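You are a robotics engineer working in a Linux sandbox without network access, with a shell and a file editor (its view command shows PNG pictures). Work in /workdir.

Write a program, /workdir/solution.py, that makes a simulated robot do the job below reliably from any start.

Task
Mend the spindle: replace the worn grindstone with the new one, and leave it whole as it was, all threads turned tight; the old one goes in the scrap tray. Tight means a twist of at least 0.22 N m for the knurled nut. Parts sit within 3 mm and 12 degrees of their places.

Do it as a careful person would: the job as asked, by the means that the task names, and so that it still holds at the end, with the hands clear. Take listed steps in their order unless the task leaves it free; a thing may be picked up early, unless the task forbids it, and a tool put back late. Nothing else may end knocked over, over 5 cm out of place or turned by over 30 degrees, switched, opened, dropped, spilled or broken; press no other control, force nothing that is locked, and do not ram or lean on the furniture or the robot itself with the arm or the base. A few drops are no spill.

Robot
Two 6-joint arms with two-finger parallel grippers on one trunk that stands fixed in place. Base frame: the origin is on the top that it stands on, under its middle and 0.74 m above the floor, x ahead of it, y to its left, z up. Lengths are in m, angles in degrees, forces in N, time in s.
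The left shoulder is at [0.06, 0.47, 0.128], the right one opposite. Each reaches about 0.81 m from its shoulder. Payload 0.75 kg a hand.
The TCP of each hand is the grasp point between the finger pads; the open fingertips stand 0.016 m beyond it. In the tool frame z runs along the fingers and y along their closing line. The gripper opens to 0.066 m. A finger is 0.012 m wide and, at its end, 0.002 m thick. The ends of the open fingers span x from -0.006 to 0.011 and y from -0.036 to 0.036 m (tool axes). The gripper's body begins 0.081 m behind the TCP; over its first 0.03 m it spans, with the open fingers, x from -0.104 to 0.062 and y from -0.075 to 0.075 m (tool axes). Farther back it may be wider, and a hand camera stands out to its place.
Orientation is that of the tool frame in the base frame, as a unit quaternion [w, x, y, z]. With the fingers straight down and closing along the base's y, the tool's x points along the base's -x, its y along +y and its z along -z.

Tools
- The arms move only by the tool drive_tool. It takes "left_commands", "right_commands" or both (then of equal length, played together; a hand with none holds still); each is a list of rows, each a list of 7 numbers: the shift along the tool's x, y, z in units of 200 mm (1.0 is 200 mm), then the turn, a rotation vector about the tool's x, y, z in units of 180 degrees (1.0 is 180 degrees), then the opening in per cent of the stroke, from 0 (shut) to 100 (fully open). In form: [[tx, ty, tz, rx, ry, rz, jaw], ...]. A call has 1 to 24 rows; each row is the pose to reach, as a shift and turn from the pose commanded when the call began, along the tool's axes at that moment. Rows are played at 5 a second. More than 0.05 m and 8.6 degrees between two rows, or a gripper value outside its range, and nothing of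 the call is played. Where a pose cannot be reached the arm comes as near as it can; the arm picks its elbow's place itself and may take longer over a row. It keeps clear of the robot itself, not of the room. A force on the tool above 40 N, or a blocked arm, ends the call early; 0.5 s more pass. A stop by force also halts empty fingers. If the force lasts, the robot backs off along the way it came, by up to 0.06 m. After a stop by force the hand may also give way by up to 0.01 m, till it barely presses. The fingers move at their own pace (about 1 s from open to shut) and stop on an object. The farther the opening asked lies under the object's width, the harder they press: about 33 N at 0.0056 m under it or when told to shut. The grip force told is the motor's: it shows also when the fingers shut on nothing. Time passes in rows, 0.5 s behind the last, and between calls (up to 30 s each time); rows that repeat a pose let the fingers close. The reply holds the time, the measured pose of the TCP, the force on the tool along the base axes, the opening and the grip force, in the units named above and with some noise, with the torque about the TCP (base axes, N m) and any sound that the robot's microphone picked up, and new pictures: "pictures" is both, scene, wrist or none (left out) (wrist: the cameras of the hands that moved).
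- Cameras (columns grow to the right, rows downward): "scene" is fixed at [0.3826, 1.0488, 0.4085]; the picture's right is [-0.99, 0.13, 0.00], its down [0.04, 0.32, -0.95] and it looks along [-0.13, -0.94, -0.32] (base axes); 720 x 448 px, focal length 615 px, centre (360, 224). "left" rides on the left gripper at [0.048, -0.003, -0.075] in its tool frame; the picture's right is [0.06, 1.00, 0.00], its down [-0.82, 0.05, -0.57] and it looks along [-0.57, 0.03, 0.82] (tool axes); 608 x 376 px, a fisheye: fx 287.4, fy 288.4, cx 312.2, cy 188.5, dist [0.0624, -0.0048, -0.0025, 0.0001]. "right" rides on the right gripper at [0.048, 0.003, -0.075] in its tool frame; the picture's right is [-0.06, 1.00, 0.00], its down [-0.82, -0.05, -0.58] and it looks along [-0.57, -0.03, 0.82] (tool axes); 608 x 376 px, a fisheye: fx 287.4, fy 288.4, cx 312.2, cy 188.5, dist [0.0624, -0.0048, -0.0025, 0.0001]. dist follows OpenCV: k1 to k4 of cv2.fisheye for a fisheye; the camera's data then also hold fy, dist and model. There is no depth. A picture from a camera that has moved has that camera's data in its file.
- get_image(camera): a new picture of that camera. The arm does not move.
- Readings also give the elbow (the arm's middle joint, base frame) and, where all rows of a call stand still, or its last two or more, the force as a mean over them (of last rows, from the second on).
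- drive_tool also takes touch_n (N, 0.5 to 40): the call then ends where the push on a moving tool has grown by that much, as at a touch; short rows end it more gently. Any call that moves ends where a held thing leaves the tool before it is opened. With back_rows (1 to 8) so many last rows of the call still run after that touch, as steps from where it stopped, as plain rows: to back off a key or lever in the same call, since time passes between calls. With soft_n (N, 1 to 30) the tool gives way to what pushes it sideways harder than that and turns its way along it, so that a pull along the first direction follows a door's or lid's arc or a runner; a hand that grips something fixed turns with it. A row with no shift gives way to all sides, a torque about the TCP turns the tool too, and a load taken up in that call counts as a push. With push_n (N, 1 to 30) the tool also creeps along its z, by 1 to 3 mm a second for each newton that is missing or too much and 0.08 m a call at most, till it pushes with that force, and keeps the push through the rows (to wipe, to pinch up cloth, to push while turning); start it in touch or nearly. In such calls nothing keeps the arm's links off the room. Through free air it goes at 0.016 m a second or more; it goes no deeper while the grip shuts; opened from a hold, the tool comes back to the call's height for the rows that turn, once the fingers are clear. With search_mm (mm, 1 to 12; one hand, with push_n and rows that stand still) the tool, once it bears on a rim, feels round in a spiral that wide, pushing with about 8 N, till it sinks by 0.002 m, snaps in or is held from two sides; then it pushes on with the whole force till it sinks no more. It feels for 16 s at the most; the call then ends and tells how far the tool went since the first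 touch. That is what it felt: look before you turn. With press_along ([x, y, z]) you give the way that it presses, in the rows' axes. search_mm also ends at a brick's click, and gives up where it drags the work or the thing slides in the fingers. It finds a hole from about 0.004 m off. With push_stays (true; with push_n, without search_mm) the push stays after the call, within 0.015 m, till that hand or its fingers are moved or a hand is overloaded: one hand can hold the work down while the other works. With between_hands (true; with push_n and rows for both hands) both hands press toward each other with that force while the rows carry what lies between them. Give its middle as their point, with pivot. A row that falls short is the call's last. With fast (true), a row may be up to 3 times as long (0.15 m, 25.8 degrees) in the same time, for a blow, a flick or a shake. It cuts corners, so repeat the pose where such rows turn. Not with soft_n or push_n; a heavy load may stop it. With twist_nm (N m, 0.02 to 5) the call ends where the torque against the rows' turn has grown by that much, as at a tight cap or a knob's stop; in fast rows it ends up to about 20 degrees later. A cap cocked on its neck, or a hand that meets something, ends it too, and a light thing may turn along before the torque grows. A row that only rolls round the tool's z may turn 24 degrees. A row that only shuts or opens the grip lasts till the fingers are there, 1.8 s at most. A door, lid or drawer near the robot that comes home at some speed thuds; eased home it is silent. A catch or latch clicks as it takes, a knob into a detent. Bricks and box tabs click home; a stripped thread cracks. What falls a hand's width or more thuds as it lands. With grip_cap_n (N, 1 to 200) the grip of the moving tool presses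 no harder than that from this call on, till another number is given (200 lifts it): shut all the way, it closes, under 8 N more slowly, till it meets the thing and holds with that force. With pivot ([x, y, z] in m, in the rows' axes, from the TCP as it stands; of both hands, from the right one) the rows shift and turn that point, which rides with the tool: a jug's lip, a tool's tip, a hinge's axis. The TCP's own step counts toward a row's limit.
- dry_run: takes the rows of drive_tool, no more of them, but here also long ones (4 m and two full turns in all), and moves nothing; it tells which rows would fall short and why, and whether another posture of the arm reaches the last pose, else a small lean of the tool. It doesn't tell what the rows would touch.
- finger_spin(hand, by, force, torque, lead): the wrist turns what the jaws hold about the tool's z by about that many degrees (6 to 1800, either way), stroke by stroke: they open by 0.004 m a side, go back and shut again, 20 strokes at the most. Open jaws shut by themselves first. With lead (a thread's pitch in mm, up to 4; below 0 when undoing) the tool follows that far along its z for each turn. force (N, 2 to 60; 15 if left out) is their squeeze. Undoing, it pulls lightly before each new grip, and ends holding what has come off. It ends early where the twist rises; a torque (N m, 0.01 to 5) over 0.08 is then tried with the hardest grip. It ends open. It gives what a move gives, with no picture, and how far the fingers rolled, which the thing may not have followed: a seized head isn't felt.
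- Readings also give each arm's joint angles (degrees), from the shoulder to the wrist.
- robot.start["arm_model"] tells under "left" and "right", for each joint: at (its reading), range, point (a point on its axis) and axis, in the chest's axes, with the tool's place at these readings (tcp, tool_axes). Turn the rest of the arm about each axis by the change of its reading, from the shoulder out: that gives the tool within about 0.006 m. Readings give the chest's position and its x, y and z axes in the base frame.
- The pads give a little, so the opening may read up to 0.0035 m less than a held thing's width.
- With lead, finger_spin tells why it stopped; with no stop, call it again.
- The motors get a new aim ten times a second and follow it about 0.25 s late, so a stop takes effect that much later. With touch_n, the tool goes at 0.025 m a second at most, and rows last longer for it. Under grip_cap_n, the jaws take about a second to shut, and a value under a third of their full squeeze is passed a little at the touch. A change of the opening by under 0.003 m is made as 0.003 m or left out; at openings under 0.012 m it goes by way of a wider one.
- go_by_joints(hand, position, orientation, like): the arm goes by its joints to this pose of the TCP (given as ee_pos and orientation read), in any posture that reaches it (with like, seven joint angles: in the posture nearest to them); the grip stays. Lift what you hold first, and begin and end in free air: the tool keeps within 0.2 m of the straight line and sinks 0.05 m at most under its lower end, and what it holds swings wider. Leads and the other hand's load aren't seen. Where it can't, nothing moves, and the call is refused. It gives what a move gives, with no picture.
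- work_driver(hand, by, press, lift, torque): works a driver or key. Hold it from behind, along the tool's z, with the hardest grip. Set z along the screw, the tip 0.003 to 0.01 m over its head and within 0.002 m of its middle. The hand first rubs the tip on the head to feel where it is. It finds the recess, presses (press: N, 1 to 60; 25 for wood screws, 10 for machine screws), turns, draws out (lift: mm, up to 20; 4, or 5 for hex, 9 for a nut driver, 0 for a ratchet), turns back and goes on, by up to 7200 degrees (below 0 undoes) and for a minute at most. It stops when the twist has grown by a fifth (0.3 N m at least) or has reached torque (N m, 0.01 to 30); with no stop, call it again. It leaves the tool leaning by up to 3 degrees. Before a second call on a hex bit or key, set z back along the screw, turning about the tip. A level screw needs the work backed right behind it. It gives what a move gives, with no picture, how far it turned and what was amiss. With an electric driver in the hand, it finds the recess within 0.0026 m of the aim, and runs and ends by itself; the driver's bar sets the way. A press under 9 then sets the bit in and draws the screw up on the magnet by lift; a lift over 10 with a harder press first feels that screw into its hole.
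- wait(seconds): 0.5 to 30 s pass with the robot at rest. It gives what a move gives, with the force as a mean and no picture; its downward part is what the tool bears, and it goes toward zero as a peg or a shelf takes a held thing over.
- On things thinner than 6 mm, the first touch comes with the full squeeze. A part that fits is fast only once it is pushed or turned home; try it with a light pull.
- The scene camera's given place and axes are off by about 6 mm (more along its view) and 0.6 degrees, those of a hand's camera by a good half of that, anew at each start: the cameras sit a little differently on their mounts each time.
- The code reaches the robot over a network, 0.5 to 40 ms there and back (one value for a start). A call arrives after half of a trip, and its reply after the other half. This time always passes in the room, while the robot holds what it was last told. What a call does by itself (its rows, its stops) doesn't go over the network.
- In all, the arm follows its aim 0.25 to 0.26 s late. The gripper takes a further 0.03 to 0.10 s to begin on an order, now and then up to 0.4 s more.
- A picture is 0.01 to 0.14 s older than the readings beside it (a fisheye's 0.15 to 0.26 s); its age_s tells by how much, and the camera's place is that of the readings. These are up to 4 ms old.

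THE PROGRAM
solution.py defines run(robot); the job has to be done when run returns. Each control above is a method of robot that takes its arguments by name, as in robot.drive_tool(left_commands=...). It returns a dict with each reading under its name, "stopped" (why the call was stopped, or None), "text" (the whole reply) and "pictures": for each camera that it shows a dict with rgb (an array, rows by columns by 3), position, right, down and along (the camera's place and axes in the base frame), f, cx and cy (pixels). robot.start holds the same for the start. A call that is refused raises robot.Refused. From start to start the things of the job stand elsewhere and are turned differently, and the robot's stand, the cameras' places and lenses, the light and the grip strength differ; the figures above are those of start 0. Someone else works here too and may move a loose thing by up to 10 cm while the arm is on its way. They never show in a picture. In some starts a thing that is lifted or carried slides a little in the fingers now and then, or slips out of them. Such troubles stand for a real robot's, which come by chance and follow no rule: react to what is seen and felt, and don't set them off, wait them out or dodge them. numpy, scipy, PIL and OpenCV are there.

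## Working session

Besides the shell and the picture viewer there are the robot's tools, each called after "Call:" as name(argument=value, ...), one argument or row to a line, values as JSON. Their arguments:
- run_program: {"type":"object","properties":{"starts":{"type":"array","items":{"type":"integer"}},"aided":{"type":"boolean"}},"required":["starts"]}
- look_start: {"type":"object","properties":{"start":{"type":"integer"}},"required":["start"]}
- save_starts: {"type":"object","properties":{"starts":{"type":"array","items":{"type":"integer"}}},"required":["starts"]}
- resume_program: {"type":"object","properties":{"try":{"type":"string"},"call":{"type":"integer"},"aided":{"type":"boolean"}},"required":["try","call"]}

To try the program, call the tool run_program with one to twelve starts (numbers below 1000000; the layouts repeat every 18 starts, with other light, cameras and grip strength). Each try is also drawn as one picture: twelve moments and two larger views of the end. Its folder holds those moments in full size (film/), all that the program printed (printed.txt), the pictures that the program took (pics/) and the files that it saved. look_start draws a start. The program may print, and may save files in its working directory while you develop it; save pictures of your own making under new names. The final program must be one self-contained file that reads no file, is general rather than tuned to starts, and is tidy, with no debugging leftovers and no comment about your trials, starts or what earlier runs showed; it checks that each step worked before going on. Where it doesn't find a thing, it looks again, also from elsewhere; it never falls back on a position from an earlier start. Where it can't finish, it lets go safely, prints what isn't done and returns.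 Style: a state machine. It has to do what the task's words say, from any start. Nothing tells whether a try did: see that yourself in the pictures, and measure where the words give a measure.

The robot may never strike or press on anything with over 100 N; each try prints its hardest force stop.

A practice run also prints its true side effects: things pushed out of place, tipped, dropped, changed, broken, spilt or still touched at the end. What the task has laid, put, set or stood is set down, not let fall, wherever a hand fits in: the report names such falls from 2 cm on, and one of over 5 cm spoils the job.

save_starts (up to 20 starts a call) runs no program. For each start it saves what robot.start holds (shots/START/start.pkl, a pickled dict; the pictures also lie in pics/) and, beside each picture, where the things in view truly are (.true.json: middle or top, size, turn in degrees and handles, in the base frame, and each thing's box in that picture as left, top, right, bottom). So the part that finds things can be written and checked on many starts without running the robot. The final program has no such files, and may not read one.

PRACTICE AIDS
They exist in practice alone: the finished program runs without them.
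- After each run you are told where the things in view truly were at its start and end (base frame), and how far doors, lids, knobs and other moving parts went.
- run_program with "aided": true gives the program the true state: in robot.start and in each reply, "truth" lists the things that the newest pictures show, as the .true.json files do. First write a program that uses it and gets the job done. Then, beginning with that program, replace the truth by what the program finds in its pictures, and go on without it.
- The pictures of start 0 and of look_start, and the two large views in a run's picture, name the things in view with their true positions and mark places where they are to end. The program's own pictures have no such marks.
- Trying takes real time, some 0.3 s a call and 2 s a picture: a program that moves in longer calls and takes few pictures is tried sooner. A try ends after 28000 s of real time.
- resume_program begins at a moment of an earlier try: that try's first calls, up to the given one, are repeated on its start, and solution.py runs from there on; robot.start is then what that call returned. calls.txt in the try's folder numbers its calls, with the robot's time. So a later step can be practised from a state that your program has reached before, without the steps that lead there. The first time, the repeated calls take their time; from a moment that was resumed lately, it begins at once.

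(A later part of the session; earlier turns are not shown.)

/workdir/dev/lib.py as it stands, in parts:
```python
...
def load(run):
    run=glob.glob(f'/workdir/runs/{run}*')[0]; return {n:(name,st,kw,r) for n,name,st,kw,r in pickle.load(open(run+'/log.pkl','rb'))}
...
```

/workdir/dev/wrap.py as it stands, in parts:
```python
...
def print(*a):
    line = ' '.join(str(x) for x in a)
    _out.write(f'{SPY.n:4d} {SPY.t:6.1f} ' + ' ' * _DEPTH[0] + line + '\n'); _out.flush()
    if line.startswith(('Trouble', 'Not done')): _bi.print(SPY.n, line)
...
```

```bash
cd /workdir; head -c 29000 dev/src/f_job.py
```

```text
# ---------------------------------------------------------------------------------------- job

PITCH = 0.00175
THREAD_LENGTH = 0.01            # how far above its seat the nut leaves the thread
TIGHT, FIRM = 0.26, 0.33        # N m as read: what is enough, and what is aimed for
RELAY = 4.0                     # the cost of setting a part down for a new grip
SURVEY = ((0.38, 0.37, -15, 0), (0.27, 0.25, -20, 0), (0.15, 0.2, -15, 18), (0.2, 0.3, -70, 12))
SIGHTS = np.array([[-0.04, 0, 0.18], [-0.055, 0, 0.24], [-0.065, 0, 0.28]])
SIGHTS_PAST_LOAD = np.array([[-0.03, side * 0.14, z] for side in (-1, 1) for z in (0.17, 0.22)])


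class State(Enum):
    SURVEY = 'find the spindle, the tray and the new stone'
    GAUGE = 'measure where they stand'
    GUARD_OFF = 'take off the guard'
    NUT_OFF = 'unscrew the nut'
    FLANGE_OFF = 'take off the flange'
    WORN_OUT = 'put the worn stone in the scrap tray'
    NEW_IN = 'fit the new stone'
    FLANGE_ON = 'fit the flange'
    NUT_ON = 'start the nut on its thread'
    NUT_DOWN = 'run the nut down'
    NUT_TIGHT = 'tighten the nut'
    GUARD_ON = 'fit the guard'
    CHECK = 'check that all is in place'
    DONE = 'done'


def cheapest(costs):
    """Index of the least of an array of costs."""
    if not np.isfinite(costs).any():
        raise Setback('no pose within reach is clear of the things around')
    return np.unravel_index(np.argmin(costs), np.shape(costs))


class Job:
    """The state machine.  Each state is a method, which may name a state to go back to."""

    def __init__(self, robot):
        self.robot = robot
        self.arms = [Arm(robot, 'left'), Arm(robot, 'right')]
        self.parts = spindle_parts()
        self.worn, self.flange, self.nut, self.guard, self.new = self.parts
        self.room = Room(self.arms, self.parts)
        self.worker = self.arms[0]      # the arm that works on the spindle
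        self.views = []                 # (arm, photo) of the survey
        self.stroke = (0, 0)            # the yaws between which the hand turns the nut
        self.nut_lean = 0
        self.setbacks = dict.fromkeys(State, 0)
        self.state = State.SURVEY

    def run(self):
        order, state = list(State), self.state
        while state is not State.DONE:
            try:
                state = getattr(self, state.name.lower())() or order[order.index(state) + 1]
            except (Setback, self.robot.Refused) as trouble:
                print(f'Trouble while trying to {state.value}: {trouble}')
                self.setbacks[state] += 1
                if self.setbacks[state] > 5:
                    print('Not done:', '; '.join(s.value for s in order[order.index(state):-1]))
                    break
                self.attempt(self.recover)
        self.leave()

    def attempt(self, action, *arguments):
        try:
            action(*arguments)
        except (Setback, self.robot.Refused) as trouble:
            print(trouble)

    def recover(self):
        """Note what has been dropped, and free the hands that carry nothing."""
        for arm in self.arms:
            if arm.load:
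                arm.set_fingers(0)
                if not arm.grips(arm.load):
                    part, arm.load = arm.load, None
                    part.place, part.foot = 'lost', (arm.pose() @ arm.hold)[:3, 3] * [1, 1, 0]
            if not arm.load and arm.opening < FULL_OPENING:
                arm.set_fingers(FULL_OPENING)

    def leave(self):
        """Set down whatever is held, and take both hands out of the way."""
        self.attempt(self.recover)
        for arm in self.arms:
            if arm.load:
                self.attempt(self.park, arm, 'table')
            self.attempt(self.retire, arm)

    # ------------------------------------------------------------------------------- states

    def survey(self):
        self.views, shift = [], 0.03 * self.setbacks[State.SURVEY]
        for arm in self.arms:
            pictures = []
            for x, y, yaw, lean in SURVEY:
                point = [x + shift, (y + shift * np.sin(90 * shift)) * arm.sign, 0.32]
                self.go(arm, hand_pose(point, (yaw + 200 * shift) * arm.sign, lean))
                pictures.append(arm.picture())
            arm.fit_mount(pictures)
            self.views += [(arm, arm.photo_of(picture)) for picture in pictures]
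        for part, height in ((self.guard, PLATE_TOP), (self.new, 0)):
            guesses = [guess for _, photo in self.views for guess in part_guesses(
                photo, part, photo.pose[:3, 3] * [1, 1, 0] + [0.05, 0, height], 0.4, 1)]
            score, pose = max(guesses, key=lambda guess: guess[0], default=(0, None))
            if score < 0.2:
                raise Setback(f'the {part.name} was not seen')
            part.foot = pose[:3, 3]
        self.new.place = 'table'
        self.place_tray([photo for _, photo in self.views], [0.3, 0], 0.55)

    def gauge(self):
        room, guard = self.room, self.guard
        self.worker = min(self.arms, key=lambda arm: distance(arm.shoulder, guard.foot))
        calibration = Calibration(self.arms, guard)
        looks, side = [], 70 * self.setbacks[State.GAUGE] + self.worker.sign * 110
        for slant, turn in ((30, 0), (12, 0)):
            photo = self.look_at(self.worker, guard.foot + 0.05 * UP, slant, side + turn)
            if not calibration.learn(self.worker, photo, guard.foot):
                if self.setbacks[State.GAUGE] < 2:
                    raise Setback('the spindle does not show clearly')
                self.setbacks[State.GAUGE] += 1
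                return State.SURVEY
            guard.foot = calibration.spindle()[:3, 3] + PLATE_TOP * UP
            if not looks:
                looks = [view for view in self.views if calibration.learn(*view, guard.foot)]
            looks.append((self.worker, photo))
        spindle = calibration.spindle()
        guard.foot = spindle[:3, 3] + PLATE_TOP * UP
        yaws = heading(spindle[:3, 0]) + np.array([0, 180])
        fits = sum(guard_fit(arm.place_photo(photo), guard, guard.foot, yaws) for arm, photo in looks)
        guard.yaw = wrapped(yaws[np.argmax(fits)])
        room.spindle = upright(spindle[:3, 3], guard.yaw)
        for part in self.parts[:4]:
            part.foot = spindle[:3, 3] + part.seat * UP
        photos = [arm.place_photo(photo) for arm, photo in self.views + looks[-1:]
                  if arm in calibration.last_joints]
        self.place_tray(photos, room.tray[:2, 3], 0.09)
        known = [block.hull(0.012) for block in room.blocks()]
        room.leaflet, room.ground = find_leaflet(photos, spindle[:3, 3], known), 0
        points = grid(np.arange(0, 0.6, 0.005), span(0.5, 0.005))
        bare = blur(bare_table(photos, spindle[:3, 3], points), 4) > 0.96
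        room.spots = points[::4, ::4][bare[::4, ::4]]
        self.choose_stances()

    def guard_off(self):
        if self.guard.place != 'table':
            self.park(self.take(self.guard, 'table'), 'spindle')

    def nut_off(self):
        arm, nut = self.worker, self.nut
        if nut.place == 'spindle':
            if nut.home is None:
                self.take_hold(arm, nut, lambda: nut.grip(nut.foot, self.stroke[1], self.nut_lean))
                nut.home, nut.stance = arm.pose() @ arm.hold, arm.pose()
            for _ in range(int(1.6 * self.strokes_needed())):
                self.turn_nut(*self.stroke)
                if self.nut_rise() > 0.7 * THREAD_LENGTH and self.nut_comes_up():
                    break
            else:
                raise Setback('the nut does not come off')
            arm.load, nut.place = nut, 'hand'
            arm.move(0.02, pace=0.01)
        if nut.place != 'table':
            self.park(self.take(nut, 'table'), 'spindle')

    def flange_off(self):
        if self.flange.place != 'table':
            self.park(self.take(self.flange, 'table'), 'spindle')

    def worn_out(self):
        worn = self.worn
        if worn.place != 'tray':
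            arm = self.bring(worn, 'tray')
            self.let_go(arm, 'tray')
        self.check_tray()

    def new_in(self):
        self.new.home, self.new.stance = self.worn.home, self.worn.stance
        if self.new.place != 'spindle':
            self.let_go(self.bring(self.new, 'spindle'), 'spindle')
        self.check_seated(self.new)

    def flange_on(self):
        if self.flange.place != 'spindle':
            self.let_go(self.bring(self.flange, 'spindle'), 'spindle')
        self.check_seated(self.flange)

    def nut_on(self):
        nut = self.nut
        if nut.place != 'spindle':
            arm = self.bring(nut, 'spindle')
            nut.foot = (arm.pose() @ arm.hold)[:3, 3]
            self.roll_nut(self.stroke[0] - self.stroke[1])
            if self.nut_comes_up():
                arm.move(0.01)
                raise Setback('the nut has not caught the thread')
            arm.load, nut.place = None, 'spindle'

    def nut_down(self):
        for _ in range(int(1.6 * self.strokes_needed())):
            near_seat = self.nut_rise() < 0.0015 + PITCH * (self.stroke[1] - self.stroke[0]) / 360
            pace = ROW_TURN if near_seat else self.nut_pace()
            if self.turn_nut(*self.stroke[::-1], turn=pace, twist_nm=0.2):
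                if self.nut_rise() < 0.003:
                    return
                self.turn_nut(*self.stroke)
                raise Setback('the nut binds above its seat')
        raise Setback('the nut does not come to its seat')

    def nut_tight(self):
        arm, nut = self.worker, self.nut
        self.grip_nut(self.stroke[1])
        at_rest, twist, straining = arm.twist(), 0, 0
        for _ in range(25):
            arm.move(0, -1.2, nut.foot)
            twist = max(twist, at_rest - arm.twist())
            straining += twist > 0.15
            if twist >= FIRM or straining > 7:
                break
        arm.move(0, 1.0, nut.foot)
        arm.set_fingers(nut.opening)
        if not straining:
            return State.NUT_DOWN
        if twist < TIGHT:
            raise Setback(f'the nut took only {twist:.2f} N m')
        self.check_seated(nut)

    def guard_on(self):
        if self.guard.place != 'spindle':
            self.let_go(self.bring(self.guard, 'spindle'), 'spindle')

    def check(self):
        guard = self.guard
        self.face_guard(self.worker)
        off = distance(guard.foot, self.room.spindle[:3, 3])
        turned = abs(wrapped(guard.yaw - heading(self.room.spindle[:3, 0])))
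        if turned > 7:
            self.setbacks[State.GUARD_ON] += 1
            print(f'The guard is {1000 * off:.1f} mm off and turned by {turned:.0f} degrees')

    # ------------------------------------------------------------------------------ looking

    def go(self, arm, pose):
        for other in self.arms:
            if other is not arm:
                self.retire(other)
        self.room.travel(arm, pose)

    def retire(self, arm):
        if np.linalg.norm((arm.pose() - arm.rest_pose)[:3, 3]) > 0.07:
            self.room.travel(arm, arm.rest_pose)

    def look_costs(self, arm, point, slant=0, side=None):
        """Tool poses that show a point, best from `slant` degrees toward the heading `side`."""
        sights = SIGHTS_PAST_LOAD if arm.load else SIGHTS
        poses = hand_pose(point, YAWS, np.c_[np.arange(-30, 41, 10)], sights[:, None, None])
        eye = (poses @ arm.mount)[..., :3, 3] - point
        askew = np.degrees(np.arctan2(distance(eye, [0, 0]), eye[..., 2])) - slant
        costs = self.room.cost(arm, poses) + (askew / 20) ** 2 + 2 * np.linalg.norm(eye, axis=-1)
        costs += angle_between(poses, arm.pose()) / 200
        if side is not None:
            costs += (wrapped(heading(eye) - side) / 50) ** 2
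        return poses, costs

    def look_at(self, arm, point, slant=0, side=None):
        poses, costs = self.look_costs(arm, point, slant, side)
        self.go(arm, poses[cheapest(costs)])
        photo = arm.photo()
        if arm.load:
            mask_part(photo, arm.load, arm.pose() @ arm.hold)
        return photo

    def spot(self, photo, part, near, reach):
        """Look for a part in a photo, and note where it stands.  Returns whether it is there."""
        others = [other.foot for other in self.parts
                  if other is not part and other.place in ('table', 'tray')]
        for score, pose in part_guesses(photo, part, near, reach):
            if score > 0.22 and all(distance(pose[:3, 3], foot) > 0.02 for foot in others):
                pose, quality = fit_part(photo, part, pose, spread(0.1, [0.002, 0.002, 0.003]))
                if quality > 0.3:
                    part.foot = pose[:3, 3]
                    return True
        return False

    def track(self, photo, part):
        """Measure anew where a part on the spindle is."""
        pose, quality = fit_part(photo, part, part.pose, spread(0.1, 0.002), search=12)
        if quality < 0.3:
            raise Setback(f'the {part.name} does not show on the spindle')
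        part.foot = pose[:3, 3]

    def seek(self, part):
        """Find a part that is not where it was: look there, then farther and farther around."""
        last = part.foot * [1, 1, 0]
        part.place = 'lost'
        rings = [circle(r, 0, count)[:, :3] for r, count in ((0, 1), (0.15, 5), (0.3, 9))]
        for point in last + np.vstack(rings):
            costs = [self.look_costs(arm, point)[1].min() + 0.5 * (arm is not self.worker)
                     for arm in self.arms]
            if min(costs) < 8:
                photo = self.look_at(self.arms[np.argmin(costs)], point)
                if self.spot(photo, part, point, 0.2):
                    part.place = 'table'
                    return
        raise Setback(f'the {part.name} is not to be seen')

    def place_tray(self, photos, near, reach):
        pose, share = max((find_tray(photo, near, reach) for photo in photos), key=lambda f: f[1])
        if share < 0.6:
            raise Setback('the tray was not seen')
        self.room.tray = pose

    def face_guard(self, arm):
        """Look at the guard's open side, to learn how it is turned."""
        guard, yaws = self.guard, np.arange(-180, 180)
        for turn in (0, 120, -120):
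            photo = self.look_at(arm, guard.foot + 0.05 * UP, 32, guard.yaw - 90 + turn)
            if not self.spot(photo, guard, guard.foot, 0.12):
                self.seek(guard)
                continue
            fits = guard_fit(photo, guard, guard.foot, yaws)
            best = np.argmax(fits)
            if fits[best] - fits[abs(wrapped(yaws - yaws[best])) > 15].max() > 1.5:
                guard.yaw = yaws[best]
                return
        raise Setback('the open side of the guard does not show')

    def check_seated(self, part):
        pass

    def check_tray(self):
        pass

    # ----------------------------------------------------------------------------- planning

    def grip_costs(self, arm, part, foot, ignoring=()):
        """The cost of each grip on a part at a place, indexed [lean, yaw]."""
        poses = part.grip(foot, YAWS, np.c_[LEANS])
        return self.room.handling_cost(arm, part, poses, foot, ignoring)

    def onward_costs(self, arm, part, goal):
        """For each grip on a part as it stands, the cost of reaching its goal with that grip."""
        costs = np.zeros((len(LEANS), len(YAWS)))
        if goal == 'tray':
            foot = self.room.tray[:3, 3] + TRAY_FLOOR * UP
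            return costs + self.grip_costs(arm, part, foot, ['tray']).min(axis=1, keepdims=True)
        if goal == 'spindle':
            if arm is not self.worker:
                return costs + np.inf
            turn = heading(part.home[:3, 0]) - part.yaw if part is self.guard else 0
            poses = part.grip(part.home[:3, 3], YAWS + turn, np.c_[LEANS])
            fitting = self.fitting_costs(part, poses)
            return fitting if part is self.guard else costs + fitting.min(axis=1, keepdims=True)
        return costs

    def fitting_costs(self, part, poses):
        """The aim at the spindle is best with the hand as it was when the part came off."""
        cost = self.room.handling_cost(self.worker, part, poses, part.home[:3, 3], self.parts[:4])
        return np.where(np.isfinite(cost), (angle_between(poses, part.stance) / 4.5) ** 2, np.inf)

    def choose_stances(self):
        """Decide how the hand is to hold each part on the spindle."""
        arm, stack = self.worker, self.parts[:4]
        costs = {part: self.grip_costs(arm, part, part.foot, stack) for part in stack}
        for onward in (self.onward_costs(arm, self.worn, 'tray'),
                       self.grip_costs(arm, self.new, self.new.foot)):
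            least = onward.min(axis=1, keepdims=True)
            costs[self.worn] += np.minimum(least, min(least.min(), 2 * RELAY) + RELAY)
        for part in stack:
            lean, yaw = cheapest(costs[part])
            part.stance = part.grip(part.foot, YAWS[yaw], LEANS[lean])
        steps = np.arange(5, 29)
        strokes = np.array([np.mean([np.roll(costs[self.nut], -k, axis=1) for k in range(n + 1)],
                                    axis=0) + 20 / n for n in steps])
        length, lean, yaw = cheapest(strokes)
        self.stroke, self.nut_lean = (YAWS[yaw], YAWS[yaw] + 10 * steps[length]), LEANS[lean]

    def choose_grip(self, part, goal):
        """The arm, yaw and lean with which to take a part from the table."""
        costs = []
        for arm in self.arms:
            onward = self.onward_costs(arm, part, goal)
            onward[onward > 2 * RELAY] = 2 * RELAY * (1 + 2 * part.relays)
            costs.append(onward + self.grip_costs(arm, part, part.foot, self.support(part)))
        arm, lean, yaw = cheapest(np.array(costs))
        return self.arms[arm], YAWS[yaw], LEANS[lean]

    def support(self, part):
        return ['tray'] if distance(part.foot, self.room.tray[:3, 3]) < TRAY_HALF[0] else []

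    def choose_spot(self, arm, goal):
        """The pose in which to park the load, so that it can be taken on to its goal."""
        room, part = self.room, arm.load
        spots = room.spots[room.gaps(room.spots) > part.radius + 0.025]
        spots = spots[distance(spots, part.foot) > 0.04 * (part.foot[2] < 0.01)]
        costs = 4 * distance(spots, room.spindle[:3, 3])
        for other in self.parts:
            if other is not part and other.place != 'lost':
                wanted = 0.19 if self.guard in (part, other) else 0.12
                costs += 15 * np.maximum(wanted - distance(spots, other.foot), 0)
        costs += 15 * np.maximum(0.1 + 0.7 * part.height - distance(spots, room.tray[:3, 3]), 0)
        onward = [self.onward_costs(each, part, goal).min(axis=1) for each in self.arms]
        best = (np.inf, None)
        for k in np.argsort(costs):
            if costs[k] > best[0] - 1:
                break
            poses = upright(spots[k], part.yaw + YAWS)
            here = costs[k] + room.handling_cost(arm, part, poses @ inverse(arm.hold), spots[k])
            if here.min() < best[0]:
                here += min((self.grip_costs(each, part, spots[k]).min(axis=1) + later).min()
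                            for each, later in zip(self.arms, onward) if np.isfinite(later).any())
                best = min(best, (here.min(), poses[np.argmin(here)]), key=lambda found: found[0])
        if best[1] is None:
            raise Setback(f'there is no place to set the {part.name} down')
        return best[1]

    # ----------------------------------------------------------------------------- handling

    def take(self, part, goal):
        """Get a part into a hand, wherever it is.  Returns the arm that has it."""
        for _ in range(6):
            if part.place == 'hand':
                return next(arm for arm in self.arms if arm.load is part)
            if part.place == 'lost':
                self.seek(part)
            if part.place == 'spindle':
                arm, stance, foot = self.worker, part.stance, part.foot
                part.yaw = part.yaw if part is self.guard else heading(-stance[:3, 0])
                self.take_hold(arm, part, lambda: upright(part.foot - foot) @ stance)
                if part.home is None:
                    part.home, part.stance = arm.pose() @ arm.hold, arm.pose()
            else:
                if part is self.guard:
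                    self.face_guard(self.worker)
                arm, yaw, lean = self.choose_grip(part, goal)
                part.yaw = part.yaw if part is self.guard else yaw
                if not self.take_hold(arm, part, lambda: part.grip(part.foot, yaw, lean)):
                    continue
            arm.load, part.place = part, 'hand'
            arm.move(CLEAR_HEIGHT - part.foot[2] if part.foot[2] > 0.01 else 0.03, pace=0.012)
        raise Setback(f'the {part.name} keeps getting away')

    def take_hold(self, arm, part, grip):
        """Close the fingers on a part.  Returns False if it turns out to stand elsewhere.

        `grip` gives the tool pose for the part's place as it is known at the moment."""
        clear, start = part.bite + 0.006, part.foot
        self.go(arm, raised(grip(), clear + 0.04))
        for reach in (0.12, 0.03, 0.03, 0.03):
            before = part.foot
            if part.place == 'spindle':
                self.track(arm.photo(), part)
            elif not self.spot(arm.photo(), part, part.foot, reach):
                part.place = 'lost'
                return False
            if distance(part.foot, start) > 0.025:
                return False
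            if reach < 0.1 and distance(part.foot, before) < 0.0015:
                break
            arm.opening = part.opening
            arm.settle(raised(grip(), clear))
        if arm.lower(grip()) and arm.height() - grip()[2, 3] > 0.0035:
            raise Setback(f'the fingers do not get round the {part.name}')
        arm.set_fingers(0)
        if not arm.grips(part):
            raise Setback(f'the fingers have not closed on the {part.name}')
        arm.hold = inverse(arm.pose()) @ part.pose
        self.check_hold(arm, part)
        return True

    def check_hold(self, arm, part):
        """Measure how a part sits between the fingers."""
        photo, tool = arm.photo(), arm.pose()
        pose, quality = fit_part(photo, part, tool @ arm.hold, spread(0.1, 0.002), search=8)
        if quality < 0.3 or not arm.grips(part):
            raise Setback(f'the {part.name} does not sit well in the hand')
        arm.hold = inverse(tool) @ pose

    def bring(self, part, goal):
        """Carry a part till it bears on its goal.  Returns the arm, which still holds it."""
        for _ in range(3):
            arm = self.take(part, goal)
            if self.fit_on(arm) if goal == 'spindle' else self.lay_in_tray(arm):
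                return arm
            self.park(arm, goal)
            part.relays += 1
        raise Setback(f'no hand gets the {part.name} to the {goal}')

    def fit_on(self, arm):
        """Lower the load onto the spindle.  Returns False if it needs another grip for that."""
        part = arm.load
        homes = part.home[None] if part is self.guard else upright(part.home[:3, 3], YAWS)
        costs = self.fitting_costs(part, homes @ inverse(arm.hold))
        if arm is not self.worker or costs.min() > 2 * RELAY:
            return False
        home = homes[cheapest(costs)]
        top = SHAFT_TOP + (0.003 if part is self.guard else 0) - part.seat
        end = THREAD_LENGTH if part is self.nut else 0
        for shift in np.r_[np.zeros((1, 3)), circle(0.0016, 0, 5)[:, :3]]:
            self.go(arm, raised(home, CLEAR_HEIGHT - part.seat) @ inverse(arm.hold))
            self.check_hold(arm, part)
            seated = upright(shift) @ home @ inverse(arm.hold)
            arm.settle(raised(seated, top + 0.005))
            for push in (5, 11):
                held_up = arm.lower(raised(seated, end - 0.012), push)
                above = arm.height() - seated[2, 3] - end
                if held_up and abs(above) < 0.004:
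                    return True
            arm.move(CLEAR_HEIGHT - part.seat - end - above, pace=0.012)
        raise Setback(f'the {part.name} does not go onto the spindle')

    def lay_in_tray(self, arm):
        """Lower the load into the tray.  Returns False if it needs another grip for that."""
        room = self.room
        for look in (False, True):
            if look:
                photo = self.look_at(arm, room.tray[:3, 3])
                self.place_tray([photo], room.tray[:2, 3], 0.15)
            foot = room.tray[:3, 3] + TRAY_FLOOR * UP
            poses = upright(foot, YAWS)
            costs = room.handling_cost(arm, arm.load, poses @ inverse(arm.hold), foot, ['tray'])
            if costs.min() > 2 * RELAY:
                return False
        self.set_down(arm, poses[cheapest(costs)])
        return True

    def park(self, arm, goal):
        self.set_down(arm, self.choose_spot(arm, goal))
        self.let_go(arm, 'table')

    def set_down(self, arm, pose):
        """Lower the load till it stands."""
        self.go(arm, raised(pose, 0.028) @ inverse(arm.hold))
        self.check_hold(arm, arm.load)
        standing = pose @ inverse(arm.hold)
        if not arm.lower(raised(standing, -0.018)) or arm.height() - standing[2, 3] > 0.011:
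            arm.load.foot = pose[:3, 3]
            raise Setback(f'the {arm.load.name} does not come to stand')

    def let_go(self, arm, place):
        part, pose = arm.load, arm.pose() @ arm.hold
        arm.set_fingers(part.opening)
        arm.load, part.place, part.foot, part.yaw = None, place, pose[:3, 3], heading(pose[:3, 0])
        arm.move(part.bite + 0.025, pace=0.012)

    # ------------------------------------------------------------------------------ the nut

    def strokes_needed(self):
        return 360 * THREAD_LENGTH / PITCH / (self.stroke[1] - self.stroke[0])

    def nut_pace(self):
        return max(ROW_TURN, 18 - abs(self.nut_lean))

    def hand_yaw(self):
        middle = np.mean(self.stroke)
        return middle + wrapped(heading(-self.worker.pose()[:3, 0]) - middle)

    def nut_rise(self):
        return self.nut.foot[2] - self.nut.home[2, 3]

    def grip_nut(self, yaw):
        """Bring the open fingers round the nut at a yaw, centre them and close them."""
        arm, nut = self.worker, self.nut

        def grip():
            return nut.grip(nut.foot, yaw, self.nut_lean)

        if np.linalg.norm((arm.pose() - grip())[:3, 3]) > 0.012:
            self.take_hold(arm, nut, grip)
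            return
        arm.set_fingers(nut.opening)
        arm.move(0, yaw - self.hand_yaw(), nut.foot, turn=self.nut_pace(), rest=1)
        self.track(arm.photo(), nut)
        for _ in range(3):
            if np.linalg.norm((arm.pose() - grip())[:3, 3]) < 0.0014:
                break
            arm.steer(grip())
        arm.set_fingers(0)
        if not arm.grips(nut):
            raise Setback('the fingers have not closed on the nut')
        arm.hold = inverse(arm.pose()) @ upright(nut.foot, yaw)

    def roll_nut(self, degrees, **options):
        """Turn the gripped nut along its thread.  Returns whether the twist ended the turn."""
        arm = self.worker
        options.setdefault('turn', self.nut_pace())
        start = self.hand_yaw()
        stopped = arm.move(PITCH * degrees / 360, degrees, self.nut.foot, **options)
        turned = self.hand_yaw() - start
        self.nut.foot = self.nut.foot + PITCH * turned / 360 * UP
        return stopped

    def turn_nut(self, start, end, **options):
        self.grip_nut(start)
        return self.roll_nut(end - start, **options)

    def nut_comes_up(self):
        """Pull lightly at the gripped nut."""
        arm = self.worker
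        aim, slack, height, force = arm.aim, arm.slack, arm.height(), arm.read('wrist_force')[2]
        for _ in range(4):
            arm.move(0.003)
            if arm.height() - height > 0.0035:
                return True
            if force - arm.read('wrist_force')[2] > 14:
                break
        arm.drive([aim])
        arm.slack = slack
        return False


def run(robot):
    Job(robot).run()
```

```bash
cd /workdir; tail -c +29001 dev/src/f_job.py
```

```text
(no output)
```

```bash
cd /workdir; cat dev/lib.py | head -60; python3 - <<'E'
import sys; sys.path.insert(0,'dev')
import pickle
L=pickle.load(open('runs/025_start2/log.pkl','rb'))
for n,name,st,kw,r in L:
    if n in (37,59,72,73,74,75,76,77,80,85,88,91,92,93,94):
        print(n,name,st[:3],{k:(v if not isinstance(v,list) else [[round(x,4) for x in row] for row in v]) for k,v in kw.items()})
        print('   ',r['text'][:900].replace('\n',' | '))
E
cat runs/025_start2/printed.txt | tail -20; ls runs/025_start2 runs/025_start2/film
```

```text
"""dev helper: load the modules in dev/src into one namespace"""
import glob,sys,pickle,json,os
sys.path.insert(0,'/workdir/dev')
for _f in sorted(glob.glob('/workdir/dev/src/*.py')): exec(compile(open(_f).read(),_f,'exec'))
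np.set_printoptions(precision=4, suppress=True, linewidth=170)
def show(im,name='/workdir/view/m.png'): cv2.imwrite(name,np.clip(im,0,255).astype(np.uint8)[:,:,::-1])
def tile(ims,cols):
    h=max(i.shape[0] for i in ims); w=max(i.shape[1] for i in ims)
    M=np.zeros((h*((len(ims)+cols-1)//cols),w*cols,3),np.uint8)
    for k,i in enumerate(ims): M[(k//cols)*h:(k//cols)*h+i.shape[0],(k%cols)*w:(k%cols)*w+i.shape[1]]=np.clip(i,0,255)
    return M
def read_pose(r,side):
    q=r[side+'_orientation']; return frame(Rotation.from_quat([q[1],q[2],q[3],q[0]]).as_matrix(),np.array(r[side+'_ee_pos']))
def survey_runs():
    return dict(sorted({int(r.split('start')[1]):r for r in glob.glob('/workdir/runs/009_start*')+glob.glob('/workdir/runs/010_start*')}.items()))
def logpics(run):
    out={}; last=None
    for tag,p,R,r in pickle.load(open(run+'/log.pkl','rb')):
        if 't' in r: last=r
        for c,d in r.get('pictures',{}).items(): out[tag if c!='scene' else tag+'_scene']=(d,last,r)
    return out
def overlay(photo,outline,pose,match=None,s=3,pad=12):
    im=cv2.resize(np.clip(photo.rgb,0,255).astype(np.uint8),None,fx=s,fy=s,interpolation=cv2.INTER_CUBIC)
    uv=photo.pixels(apply(pose,outline[:,:3]))
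    for k,u in enumerate(uv): cv2.circle(im,(int(round((u[0]+.5)*s-.5)),int(round((u[1]+.5)*s-.5))),1,(0,255,0) if match is None or match[k]>.3 else (255,0,255),-1)
    a=np.clip(uv.min(0)-pad,0,[600,370]).astype(int)*s; b=np.clip(uv.max(0)+pad,8,[608,376]).astype(int)*s
    return im[a[1]:b[1],a[0]:b[0]]
class Fake:
    def __init__(s,start): s.start=start
def load(run):
    run=glob.glob(f'/workdir/runs/{run}*')[0]; return {n:(name,st,kw,r) for n,name,st,kw,r in pickle.load(open(run+'/log.pkl','rb'))}
def pic(L,n): return next(iter(L[n][3]['pictures'].values()))
def steps(L,a,b,side='left'):
    for n in range(a,b+1):
        name,st,kw,r=L[n]
        if name!='drive_tool': print(n,name); continue
        rows=np.array(kw.get(side+'_commands',[[0]*7]))
        print(n,st[2] if len(st)>2 else '',len(rows),'cmd',np.round(rows[-1,:3]*200,1),'pos',np.round(np.array(r[side+'_ee_pos'])*1e3,1),'F',r[side+'_wrist_force'],'T',r[side+'_ft_torque'],'w',r[side+'_width'],r['stopped'] or '')
37 drive_tool ['drive', 'follow', 'move'] {'left_commands': [[-0.0099, 0.0003, -0.0556, -0.0004, -0.0058, 0.0001, 0.0]]}
    t: 51.0 | left_ee_pos: [0.2478, 0.1717, 0.1488] | left_orientation: [0.001, 0.514, 0.858, 0.0] | left_wrist_force: [0.1, -1.2, -4.0] | left_ft_torque: [-0.01, -0.09, -0.01] | left_width: 0.0248 | left_gripper_force: 33.1 | left_joint angles: [57.8, 0.6, 0.0, 104.6, -0.1, 74.7, -4.0] | left_elbow: [0.0931, 0.4172, 0.4272] | right_ee_pos: [0.2999, -0.4221, 0.3266] | right_orientation: [0.002, 0.0, 1.0, 0.004] | right_wrist_force: [1.2, 1.0, 0.3] | right_ft_torque: [-0.05, 0.04, 0.01] | right_width: 0.066 | right_gripper_force: 0.0 | right_joint angles: [11.0, -18.9, 0.0, 90.4, 0.4, 108.3, 11.0] | right_elbow: [0.0201, -0.4781, 0.4312] | left joints allow a turn about the tool's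 z of: [170.0, -180.0] | chest position: [0.0001, 0.0, 0.128] | chest axes: [[1.0, 0.0, 0.0], [0.0, 1.0, 0.0], [0.0, 0.0, 1.0]] | heard: pop
59 drive_tool ['drive', 'follow', 'steer'] {'left_commands': [[0.0059, 0.0013, 0.0098, 0.0002, 0.0023, -0.0003, 0.0]]}
    t: 65.1 | left_ee_pos: [0.2478, 0.1715, 0.1458] | left_orientation: [0.005, 0.513, 0.859, -0.002] | left_wrist_force: [0.9, -0.1, 24.7] | left_ft_torque: [0.15, 0.02, -0.02] | left_width: 0.0248 | left_gripper_force: 33.0 | left_joint angles: [57.9, 0.5, 0.0, 105.4, -0.1, 73.6, -3.9] | left_elbow: [0.0931, 0.4172, 0.4281] | right_ee_pos: [0.2998, -0.4221, 0.3275] | right_orientation: [0.004, 0.0, 1.0, 0.004] | right_wrist_force: [1.0, 0.4, 0.9] | right_ft_torque: [-0.05, 0.04, 0.01] | right_width: 0.066 | right_gripper_force: 0.1 | right_joint angles: [10.9, -19.0, 0.0, 90.3, 0.5, 108.2, 11.0] | right_elbow: [0.0188, -0.478, 0.4311] | left joints allow a turn about the tool's z of: [170.0, -170.0] | chest position: [0.0001, 0.0, 0.128] | chest axes: [[1.0, 0.0, 0.0002], [0.0, 1.0, 0.0001], [-0.0002, -0.0001, 1.0]] | heard: snap
72 get_image ['picture', 'photo', 'truth'] {'camera': 'left'}
    taken
73 drive_tool ['drive', 'follow', 'move'] {'left_commands': [[0.0013, -0.0003, -0.0201, 0.0, -0.0, 0.0, 0.0]]}
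    t: 74.0 | left_ee_pos: [0.2449, 0.1768, 0.1569] | left_orientation: [-0.026, 0.512, 0.858, 0.013] | left_wrist_force: [2.4, -2.8, -21.6] | left_ft_torque: [-0.27, -0.12, -0.02] | left_width: 0.0248 | left_gripper_force: 32.9 | left_joint angles: [57.8, 1.4, 0.0, 102.2, -0.1, 79.8, -3.9] | left_elbow: [0.0949, 0.414, 0.427] | right_ee_pos: [0.2997, -0.4221, 0.3278] | right_orientation: [0.004, 0.0, 1.0, 0.004] | right_wrist_force: [0.7, 0.7, 0.0] | right_ft_torque: [0.01, 0.03, 0.0] | right_width: 0.066 | right_gripper_force: 0.1 | right_joint angles: [10.9, -19.1, 0.0, 90.3, 0.5, 108.2, 11.0] | right_elbow: [0.0188, -0.478, 0.4311] | left joints allow a turn about the tool's z of: [170.0, -170.0] | chest position: [0.0001, 0.0, 0.128] | chest axes: [[1.0, 0.0, -0.0002], [0.0, 1.0, -0.0001], [0.0002, 0.0001, 1.0]]
74 drive_tool ['drive', 'follow', 'steer'] {'left_commands': [[-0.0129, 0.0036, 0.004, -0.0031, -0.014, 0.0004, 0.0]]}
    t: 74.7 | left_ee_pos: [0.2448, 0.1769, 0.1571] | left_orientation: [-0.018, 0.513, 0.858, 0.013] | left_wrist_force: [1.1, -1.0, -9.5] | left_ft_torque: [0.21, 0.27, 0.01] | left_width: 0.0248 | left_gripper_force: 33.1 | left_joint angles: [58.0, 0.8, 0.0, 102.8, -0.4, 78.9, -3.6] | left_elbow: [0.0941, 0.4161, 0.4271] | right_ee_pos: [0.2997, -0.4221, 0.3278] | right_orientation: [0.004, 0.0, 1.0, 0.004] | right_wrist_force: [1.7, -0.1, 0.0] | right_ft_torque: [-0.04, 0.01, -0.02] | right_width: 0.066 | right_gripper_force: 0.0 | right_joint angles: [10.9, -19.1, 0.0, 90.3, 0.5, 108.2, 11.0] | right_elbow: [0.0188, -0.478, 0.4311] | left joints allow a turn about the tool's z of: [170.0, -170.0] | chest position: [0.0001, 0.0, 0.128] | chest axes: [[1.0, 0.0, -0.0001], [0.0, 1.0, -0.0001], [0.0001, 0.0001, 1.0]]
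75 drive_tool ['drive', 'follow', 'steer'] {'left_commands': [[-0.0244, -0.004, 0.0091, 0.0015, -0.0127, -0.0007, 0.0]]}
    t: 75.4 | left_ee_pos: [0.2447, 0.1771, 0.1572] | left_orientation: [-0.004, 0.511, 0.859, 0.005] | left_wrist_force: [-4.3, 7.7, -4.4] | left_ft_torque: [0.43, 0.17, -0.03] | left_width: 0.0248 | left_gripper_force: 32.6 | left_joint angles: [57.9, -0.4, 0.0, 104.2, -0.2, 76.9, -3.6] | left_elbow: [0.09, 0.4209, 0.4281] | right_ee_pos: [0.2997, -0.4221, 0.3278] | right_orientation: [0.004, 0.0, 1.0, 0.004] | right_wrist_force: [-0.2, 0.0, -0.2] | right_ft_torque: [-0.04, 0.05, 0.0] | right_width: 0.066 | right_gripper_force: 0.1 | right_joint angles: [10.9, -19.1, 0.0, 90.3, 0.5, 108.2, 11.0] | right_elbow: [0.0188, -0.478, 0.4311] | left joints allow a turn about the tool's z of: [170.0, -170.0] | chest position: [0.0001, 0.0, 0.128] | chest axes: [[1.0, 0.0, 0.0], [0.0, 1.0, -0.0001], [0.0, 0.0001, 1.0]]
76 drive_tool ['drive', 'follow', 'steer'] {'left_commands': [[-0.0125, 0.0003, 0.0265, 0.0003, -0.0002, 0.0008, 0.0], [-0.0247, 0.0007, 0.0532, 0.0006, -0.0005, 0.0015, 0.0]]}
    t: 76.3 | left_ee_pos: [0.247, 0.1727, 0.157] | left_orientation: [0.006, 0.514, 0.858, -0.003] | left_wrist_force: [-7.6, 14.1, 3.5] | left_ft_torque: [0.43, 0.2, 0.02] | left_width: 0.0248 | left_gripper_force: 33.6 | left_joint angles: [57.9, -0.4, 0.0, 104.3, -0.1, 75.4, -4.0] | left_elbow: [0.09, 0.4222, 0.4281] | right_ee_pos: [0.2997, -0.4221, 0.3279] | right_orientation: [0.004, 0.0, 1.0, 0.004] | right_wrist_force: [1.0, 0.4, 0.3] | right_ft_torque: [-0.02, 0.0, 0.02] | right_width: 0.066 | right_gripper_force: 0.0 | right_joint angles: [10.9, -19.1, 0.0, 90.3, 0.5, 108.2, 11.0] | right_elbow: [0.0188, -0.478, 0.4311] | left joints allow a turn about the tool's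 z of: [170.0, -180.0] | chest position: [0.0001, 0.0, 0.128] | chest axes: [[1.0, 0.0, 0.0], [0.0, 1.0, 0.0], [0.0, 0.0, 1.0]]
77 drive_tool ['drive', 'follow', 'steer'] {'left_commands': [[-0.0168, 0.0047, -0.0323, -0.0019, 0.0003, -0.0011, 0.0]]}
    t: 77.1 | left_ee_pos: [0.2471, 0.1726, 0.157] | left_orientation: [0.005, 0.514, 0.858, -0.002] | left_wrist_force: [-12.0, 19.3, -8.0] | left_ft_torque: [0.02, -0.08, -0.03] | left_width: 0.0248 | left_gripper_force: 32.5 | left_joint angles: [57.9, -0.3, 0.0, 104.1, -0.1, 75.7, -4.0] | left_elbow: [0.091, 0.4211, 0.4279] | right_ee_pos: [0.2997, -0.4221, 0.3279] | right_orientation: [0.004, 0.0, 1.0, 0.004] | right_wrist_force: [0.9, 1.4, -0.2] | right_ft_torque: [-0.02, 0.02, 0.01] | right_width: 0.066 | right_gripper_force: 0.0 | right_joint angles: [10.9, -19.1, 0.0, 90.3, 0.5, 108.2, 11.0] | right_elbow: [0.0188, -0.478, 0.4311] | left joints allow a turn about the tool's z of: [170.0, -170.0] | chest position: [0.0001, 0.0, 0.128] | chest axes: [[1.0, 0.0, 0.0], [0.0, 1.0, -0.0001], [0.0, 0.0001, 1.0]]
80 drive_tool ['drive', 'follow', 'steer'] {'left_commands': [[-0.002, -0.0001, -0.029, -0.0002, -0.0014, 0.0012, 0.0], [-0.0036, -0.0001, -0.058, -0.0004, -0.0029, 0.0024, 0.0]]}
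    t: 79.7 | left_ee_pos: [0.2487, 0.1699, 0.1564] | left_orientation: [0.008, 0.51, 0.86, -0.003] | left_wrist_force: [-6.9, 12.8, -12.9] | left_ft_torque: [-0.2, 0.0, 0.03] | left_width: 0.0248 | left_gripper_force: 33.1 | left_joint angles: [57.9, 0.1, 0.0, 103.8, -0.2, 75.2, -3.5] | left_elbow: [0.092, 0.4189, 0.4279] | right_ee_pos: [0.2996, -0.4221, 0.3279] | right_orientation: [0.004, 0.0, 1.0, 0.005] | right_wrist_force: [1.8, -0.4, 1.0] | right_ft_torque: [-0.04, -0.02, -0.01] | right_width: 0.066 | right_gripper_force: 0.0 | right_joint angles: [10.9, -19.1, 0.0, 90.3, 0.5, 108.2, 11.0] | right_elbow: [0.0188, -0.478, 0.4311] | left joints allow a turn about the tool's z of: [170.0, -170.0] | chest position: [0.0001, 0.0, 0.128] | chest axes: [[1.0, 0.0, -0.0001], [0.0, 1.0, -0.0001], [0.0001, 0.0001, 1.0]]
85 drive_tool ['drive', 'follow', 'steer'] {'left_commands': [[0.0002, 0.0009, 0.0488, 0.0001, 0.0046, -0.0001, 0.0]]}
    t: 83.7 | left_ee_pos: [0.2487, 0.1699, 0.1562] | left_orientation: [0.007, 0.514, 0.858, -0.003] | left_wrist_force: [-2.2, 0.5, 10.4] | left_ft_torque: [0.28, -0.02, 0.01] | left_width: 0.0248 | left_gripper_force: 32.7 | left_joint angles: [57.9, 0.2, 0.0, 103.7, -0.1, 75.3, -3.9] | left_elbow: [0.092, 0.4189, 0.4279] | right_ee_pos: [0.2995, -0.4223, 0.3281] | right_orientation: [0.005, 0.0, 1.0, 0.005] | right_wrist_force: [-0.1, 0.2, 0.0] | right_ft_torque: [0.0, 0.02, 0.02] | right_width: 0.066 | right_gripper_force: 0.0 | right_joint angles: [10.9, -19.1, 0.0, 90.3, 0.5, 108.2, 11.0] | right_elbow: [0.0188, -0.478, 0.4311] | left joints allow a turn about the tool's z of: [170.0, -180.0] | chest position: [0.0001, 0.0, 0.128] | chest axes: [[1.0, 0.0, 0.0001], [0.0, 1.0, 0.0001], [-0.0001, -0.0001, 1.0]]
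88 drive_tool ['drive', 'follow', 'steer'] {'left_commands': [[0.0089, -0.0002, 0.0267, -0.0004, 0.0003, -0.0003, 0.0]]}
    t: 86.0 | left_ee_pos: [0.2485, 0.17, 0.1562] | left_orientation: [0.012, 0.514, 0.858, -0.003] | left_wrist_force: [4.6, -8.4, 11.7] | left_ft_torque: [0.11, 0.28, -0.03] | left_width: 0.0248 | left_gripper_force: 33.1 | left_joint angles: [58.0, -0.2, 0.0, 104.1, -0.3, 74.8, -3.8] | left_elbow: [0.0907, 0.4199, 0.428] | right_ee_pos: [0.2994, -0.4223, 0.3282] | right_orientation: [0.005, 0.0, 1.0, 0.005] | right_wrist_force: [0.4, -0.2, 0.8] | right_ft_torque: [0.01, 0.01, 0.01] | right_width: 0.066 | right_gripper_force: 0.1 | right_joint angles: [10.9, -19.1, 0.0, 90.3, 0.5, 108.2, 11.0] | right_elbow: [0.0188, -0.478, 0.4311] | left joints allow a turn about the tool's z of: [170.0, -170.0] | chest position: [0.0001, 0.0, 0.128] | chest axes: [[1.0, 0.0, 0.0001], [0.0, 1.0, 0.0001], [-0.0001, -0.0001, 1.0]]
91 drive_tool ['drive', 'lower', 'down'] {'left_commands': [[-0.0059, -0.0006, -0.0172, -0.0003, -0.004, 0.0, 0.0]]}
    t: 88.2 | left_ee_pos: [0.2482, 0.1703, 0.1552] | left_orientation: [0.01, 0.512, 0.859, -0.005] | left_wrist_force: [1.8, -4.4, 16.2] | left_ft_torque: [-0.19, -0.14, -0.06] | left_width: 0.0248 | left_gripper_force: 33.3 | left_joint angles: [57.9, -0.1, 0.0, 104.2, -0.1, 74.7, -3.8] | left_elbow: [0.0907, 0.4199, 0.428] | right_ee_pos: [0.2994, -0.4223, 0.3282] | right_orientation: [0.005, 0.0, 1.0, 0.005] | right_wrist_force: [0.9, -0.1, 0.0] | right_ft_torque: [0.0, 0.01, 0.02] | right_width: 0.066 | right_gripper_force: 0.0 | right_joint angles: [10.9, -19.2, 0.0, 90.3, 0.5, 108.2, 11.0] | right_elbow: [0.0188, -0.478, 0.4311] | left joints allow a turn about the tool's z of: [170.0, -170.0] | chest position: [0.0001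, 0.0, 0.128] | chest axes: [[1.0, 0.0, 0.0001], [0.0, 1.0, 0.0001], [-0.0001, -0.0001, 1.0]]
92 get_image ['picture', 'photo', 'truth'] {'camera': 'left'}
    taken
93 get_image ['picture', 'photo', 'truth'] {'camera': 'left'}
    taken
94 drive_tool ['drive', 'set_fingers', 'run'] {'left_commands': [[0.0, -0.0, 0.0, -0.0, -0.0, -0.0, 72.7273], [0.0, -0.0, 0.0, -0.0, -0.0, -0.0, 72.7273]]}
    t: 90.4 | left_ee_pos: [0.248, 0.1701, 0.1553] | left_orientation: [0.01, 0.512, 0.859, -0.005] | left_wrist_force: [0.2, 0.1, 0.0] | left_mean force: [-0.29, -0.52, 0.29] | left_ft_torque: [0.05, 0.03, 0.02] | left_width: 0.0475 | left_gripper_force: 0.0 | left_joint angles: [57.9, -0.1, 0.0, 104.2, 0.0, 74.7, -3.8] | left_elbow: [0.0907, 0.4199, 0.428] | left hand out of reach, approached as far as the arm can: row 1 (row 1: the arm can't take that pose from this posture; short by 0.0 m and 3.0 degrees) | right_ee_pos: [0.2994, -0.4223, 0.3282] | right_orientation: [0.005, 0.0, 1.0, 0.005] | right_wrist_force: [0.5, 0.1, 0.3] | right_mean force: [0.5, -0.06, 0.02] | right_ft_torque: [0.0, -0.03, 0.01] | right_width: 0.066 | right_gripper_force: 0.1 | right_joint angles: [10.9, -19.2, 0.0, 90.3, 0.5, 108.2, 11.0] | right_elbow: [0.0188, -0.478, 0.4311] | left joints allow a turn about the tool's z of: [170.0, -170.0] | chest po
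Traceback (most recent call last):
  File "solution.py", line 1727, in run
    else: _run(SPY)
          ~~~~^^^^^
  File "solution.py", line 1628, in run
    arm.set_fingers(g.opening); arm.move(0.04); truth()
    ~~~~~~~~~~~~~~~^^^^^^^^^^^
  File "solution.py", line 780, in set_fingers
    self.drive([self.aim] * 2)
    ~~~~~~~~~~^^^^^^^^^^^^^^^^
  File "solution.py", line 713, in drive
    raise Setback(f'the {self.side} arm did not get there: {stop or "out of reach"}')
<run_path>.Setback: the left arm did not get there: out of reach

calls 94 t 90.4 real 115 from 09:54:12 cpu 3
runs/025_start2:
calls.txt
film
film.png
log.pkl
out.txt
pics
printed.txt
snap_22_take_hold.pkl
solution.py
start.pkl

runs/025_start2/film:
00_0s.png
01_5s.png
02_16s.png
03_33s.png
04_39s.png
05_51s.png
06_56s.png
07_67s.png
08_72s.png
09_77s.png
10_87s.png
11_90s.png
```

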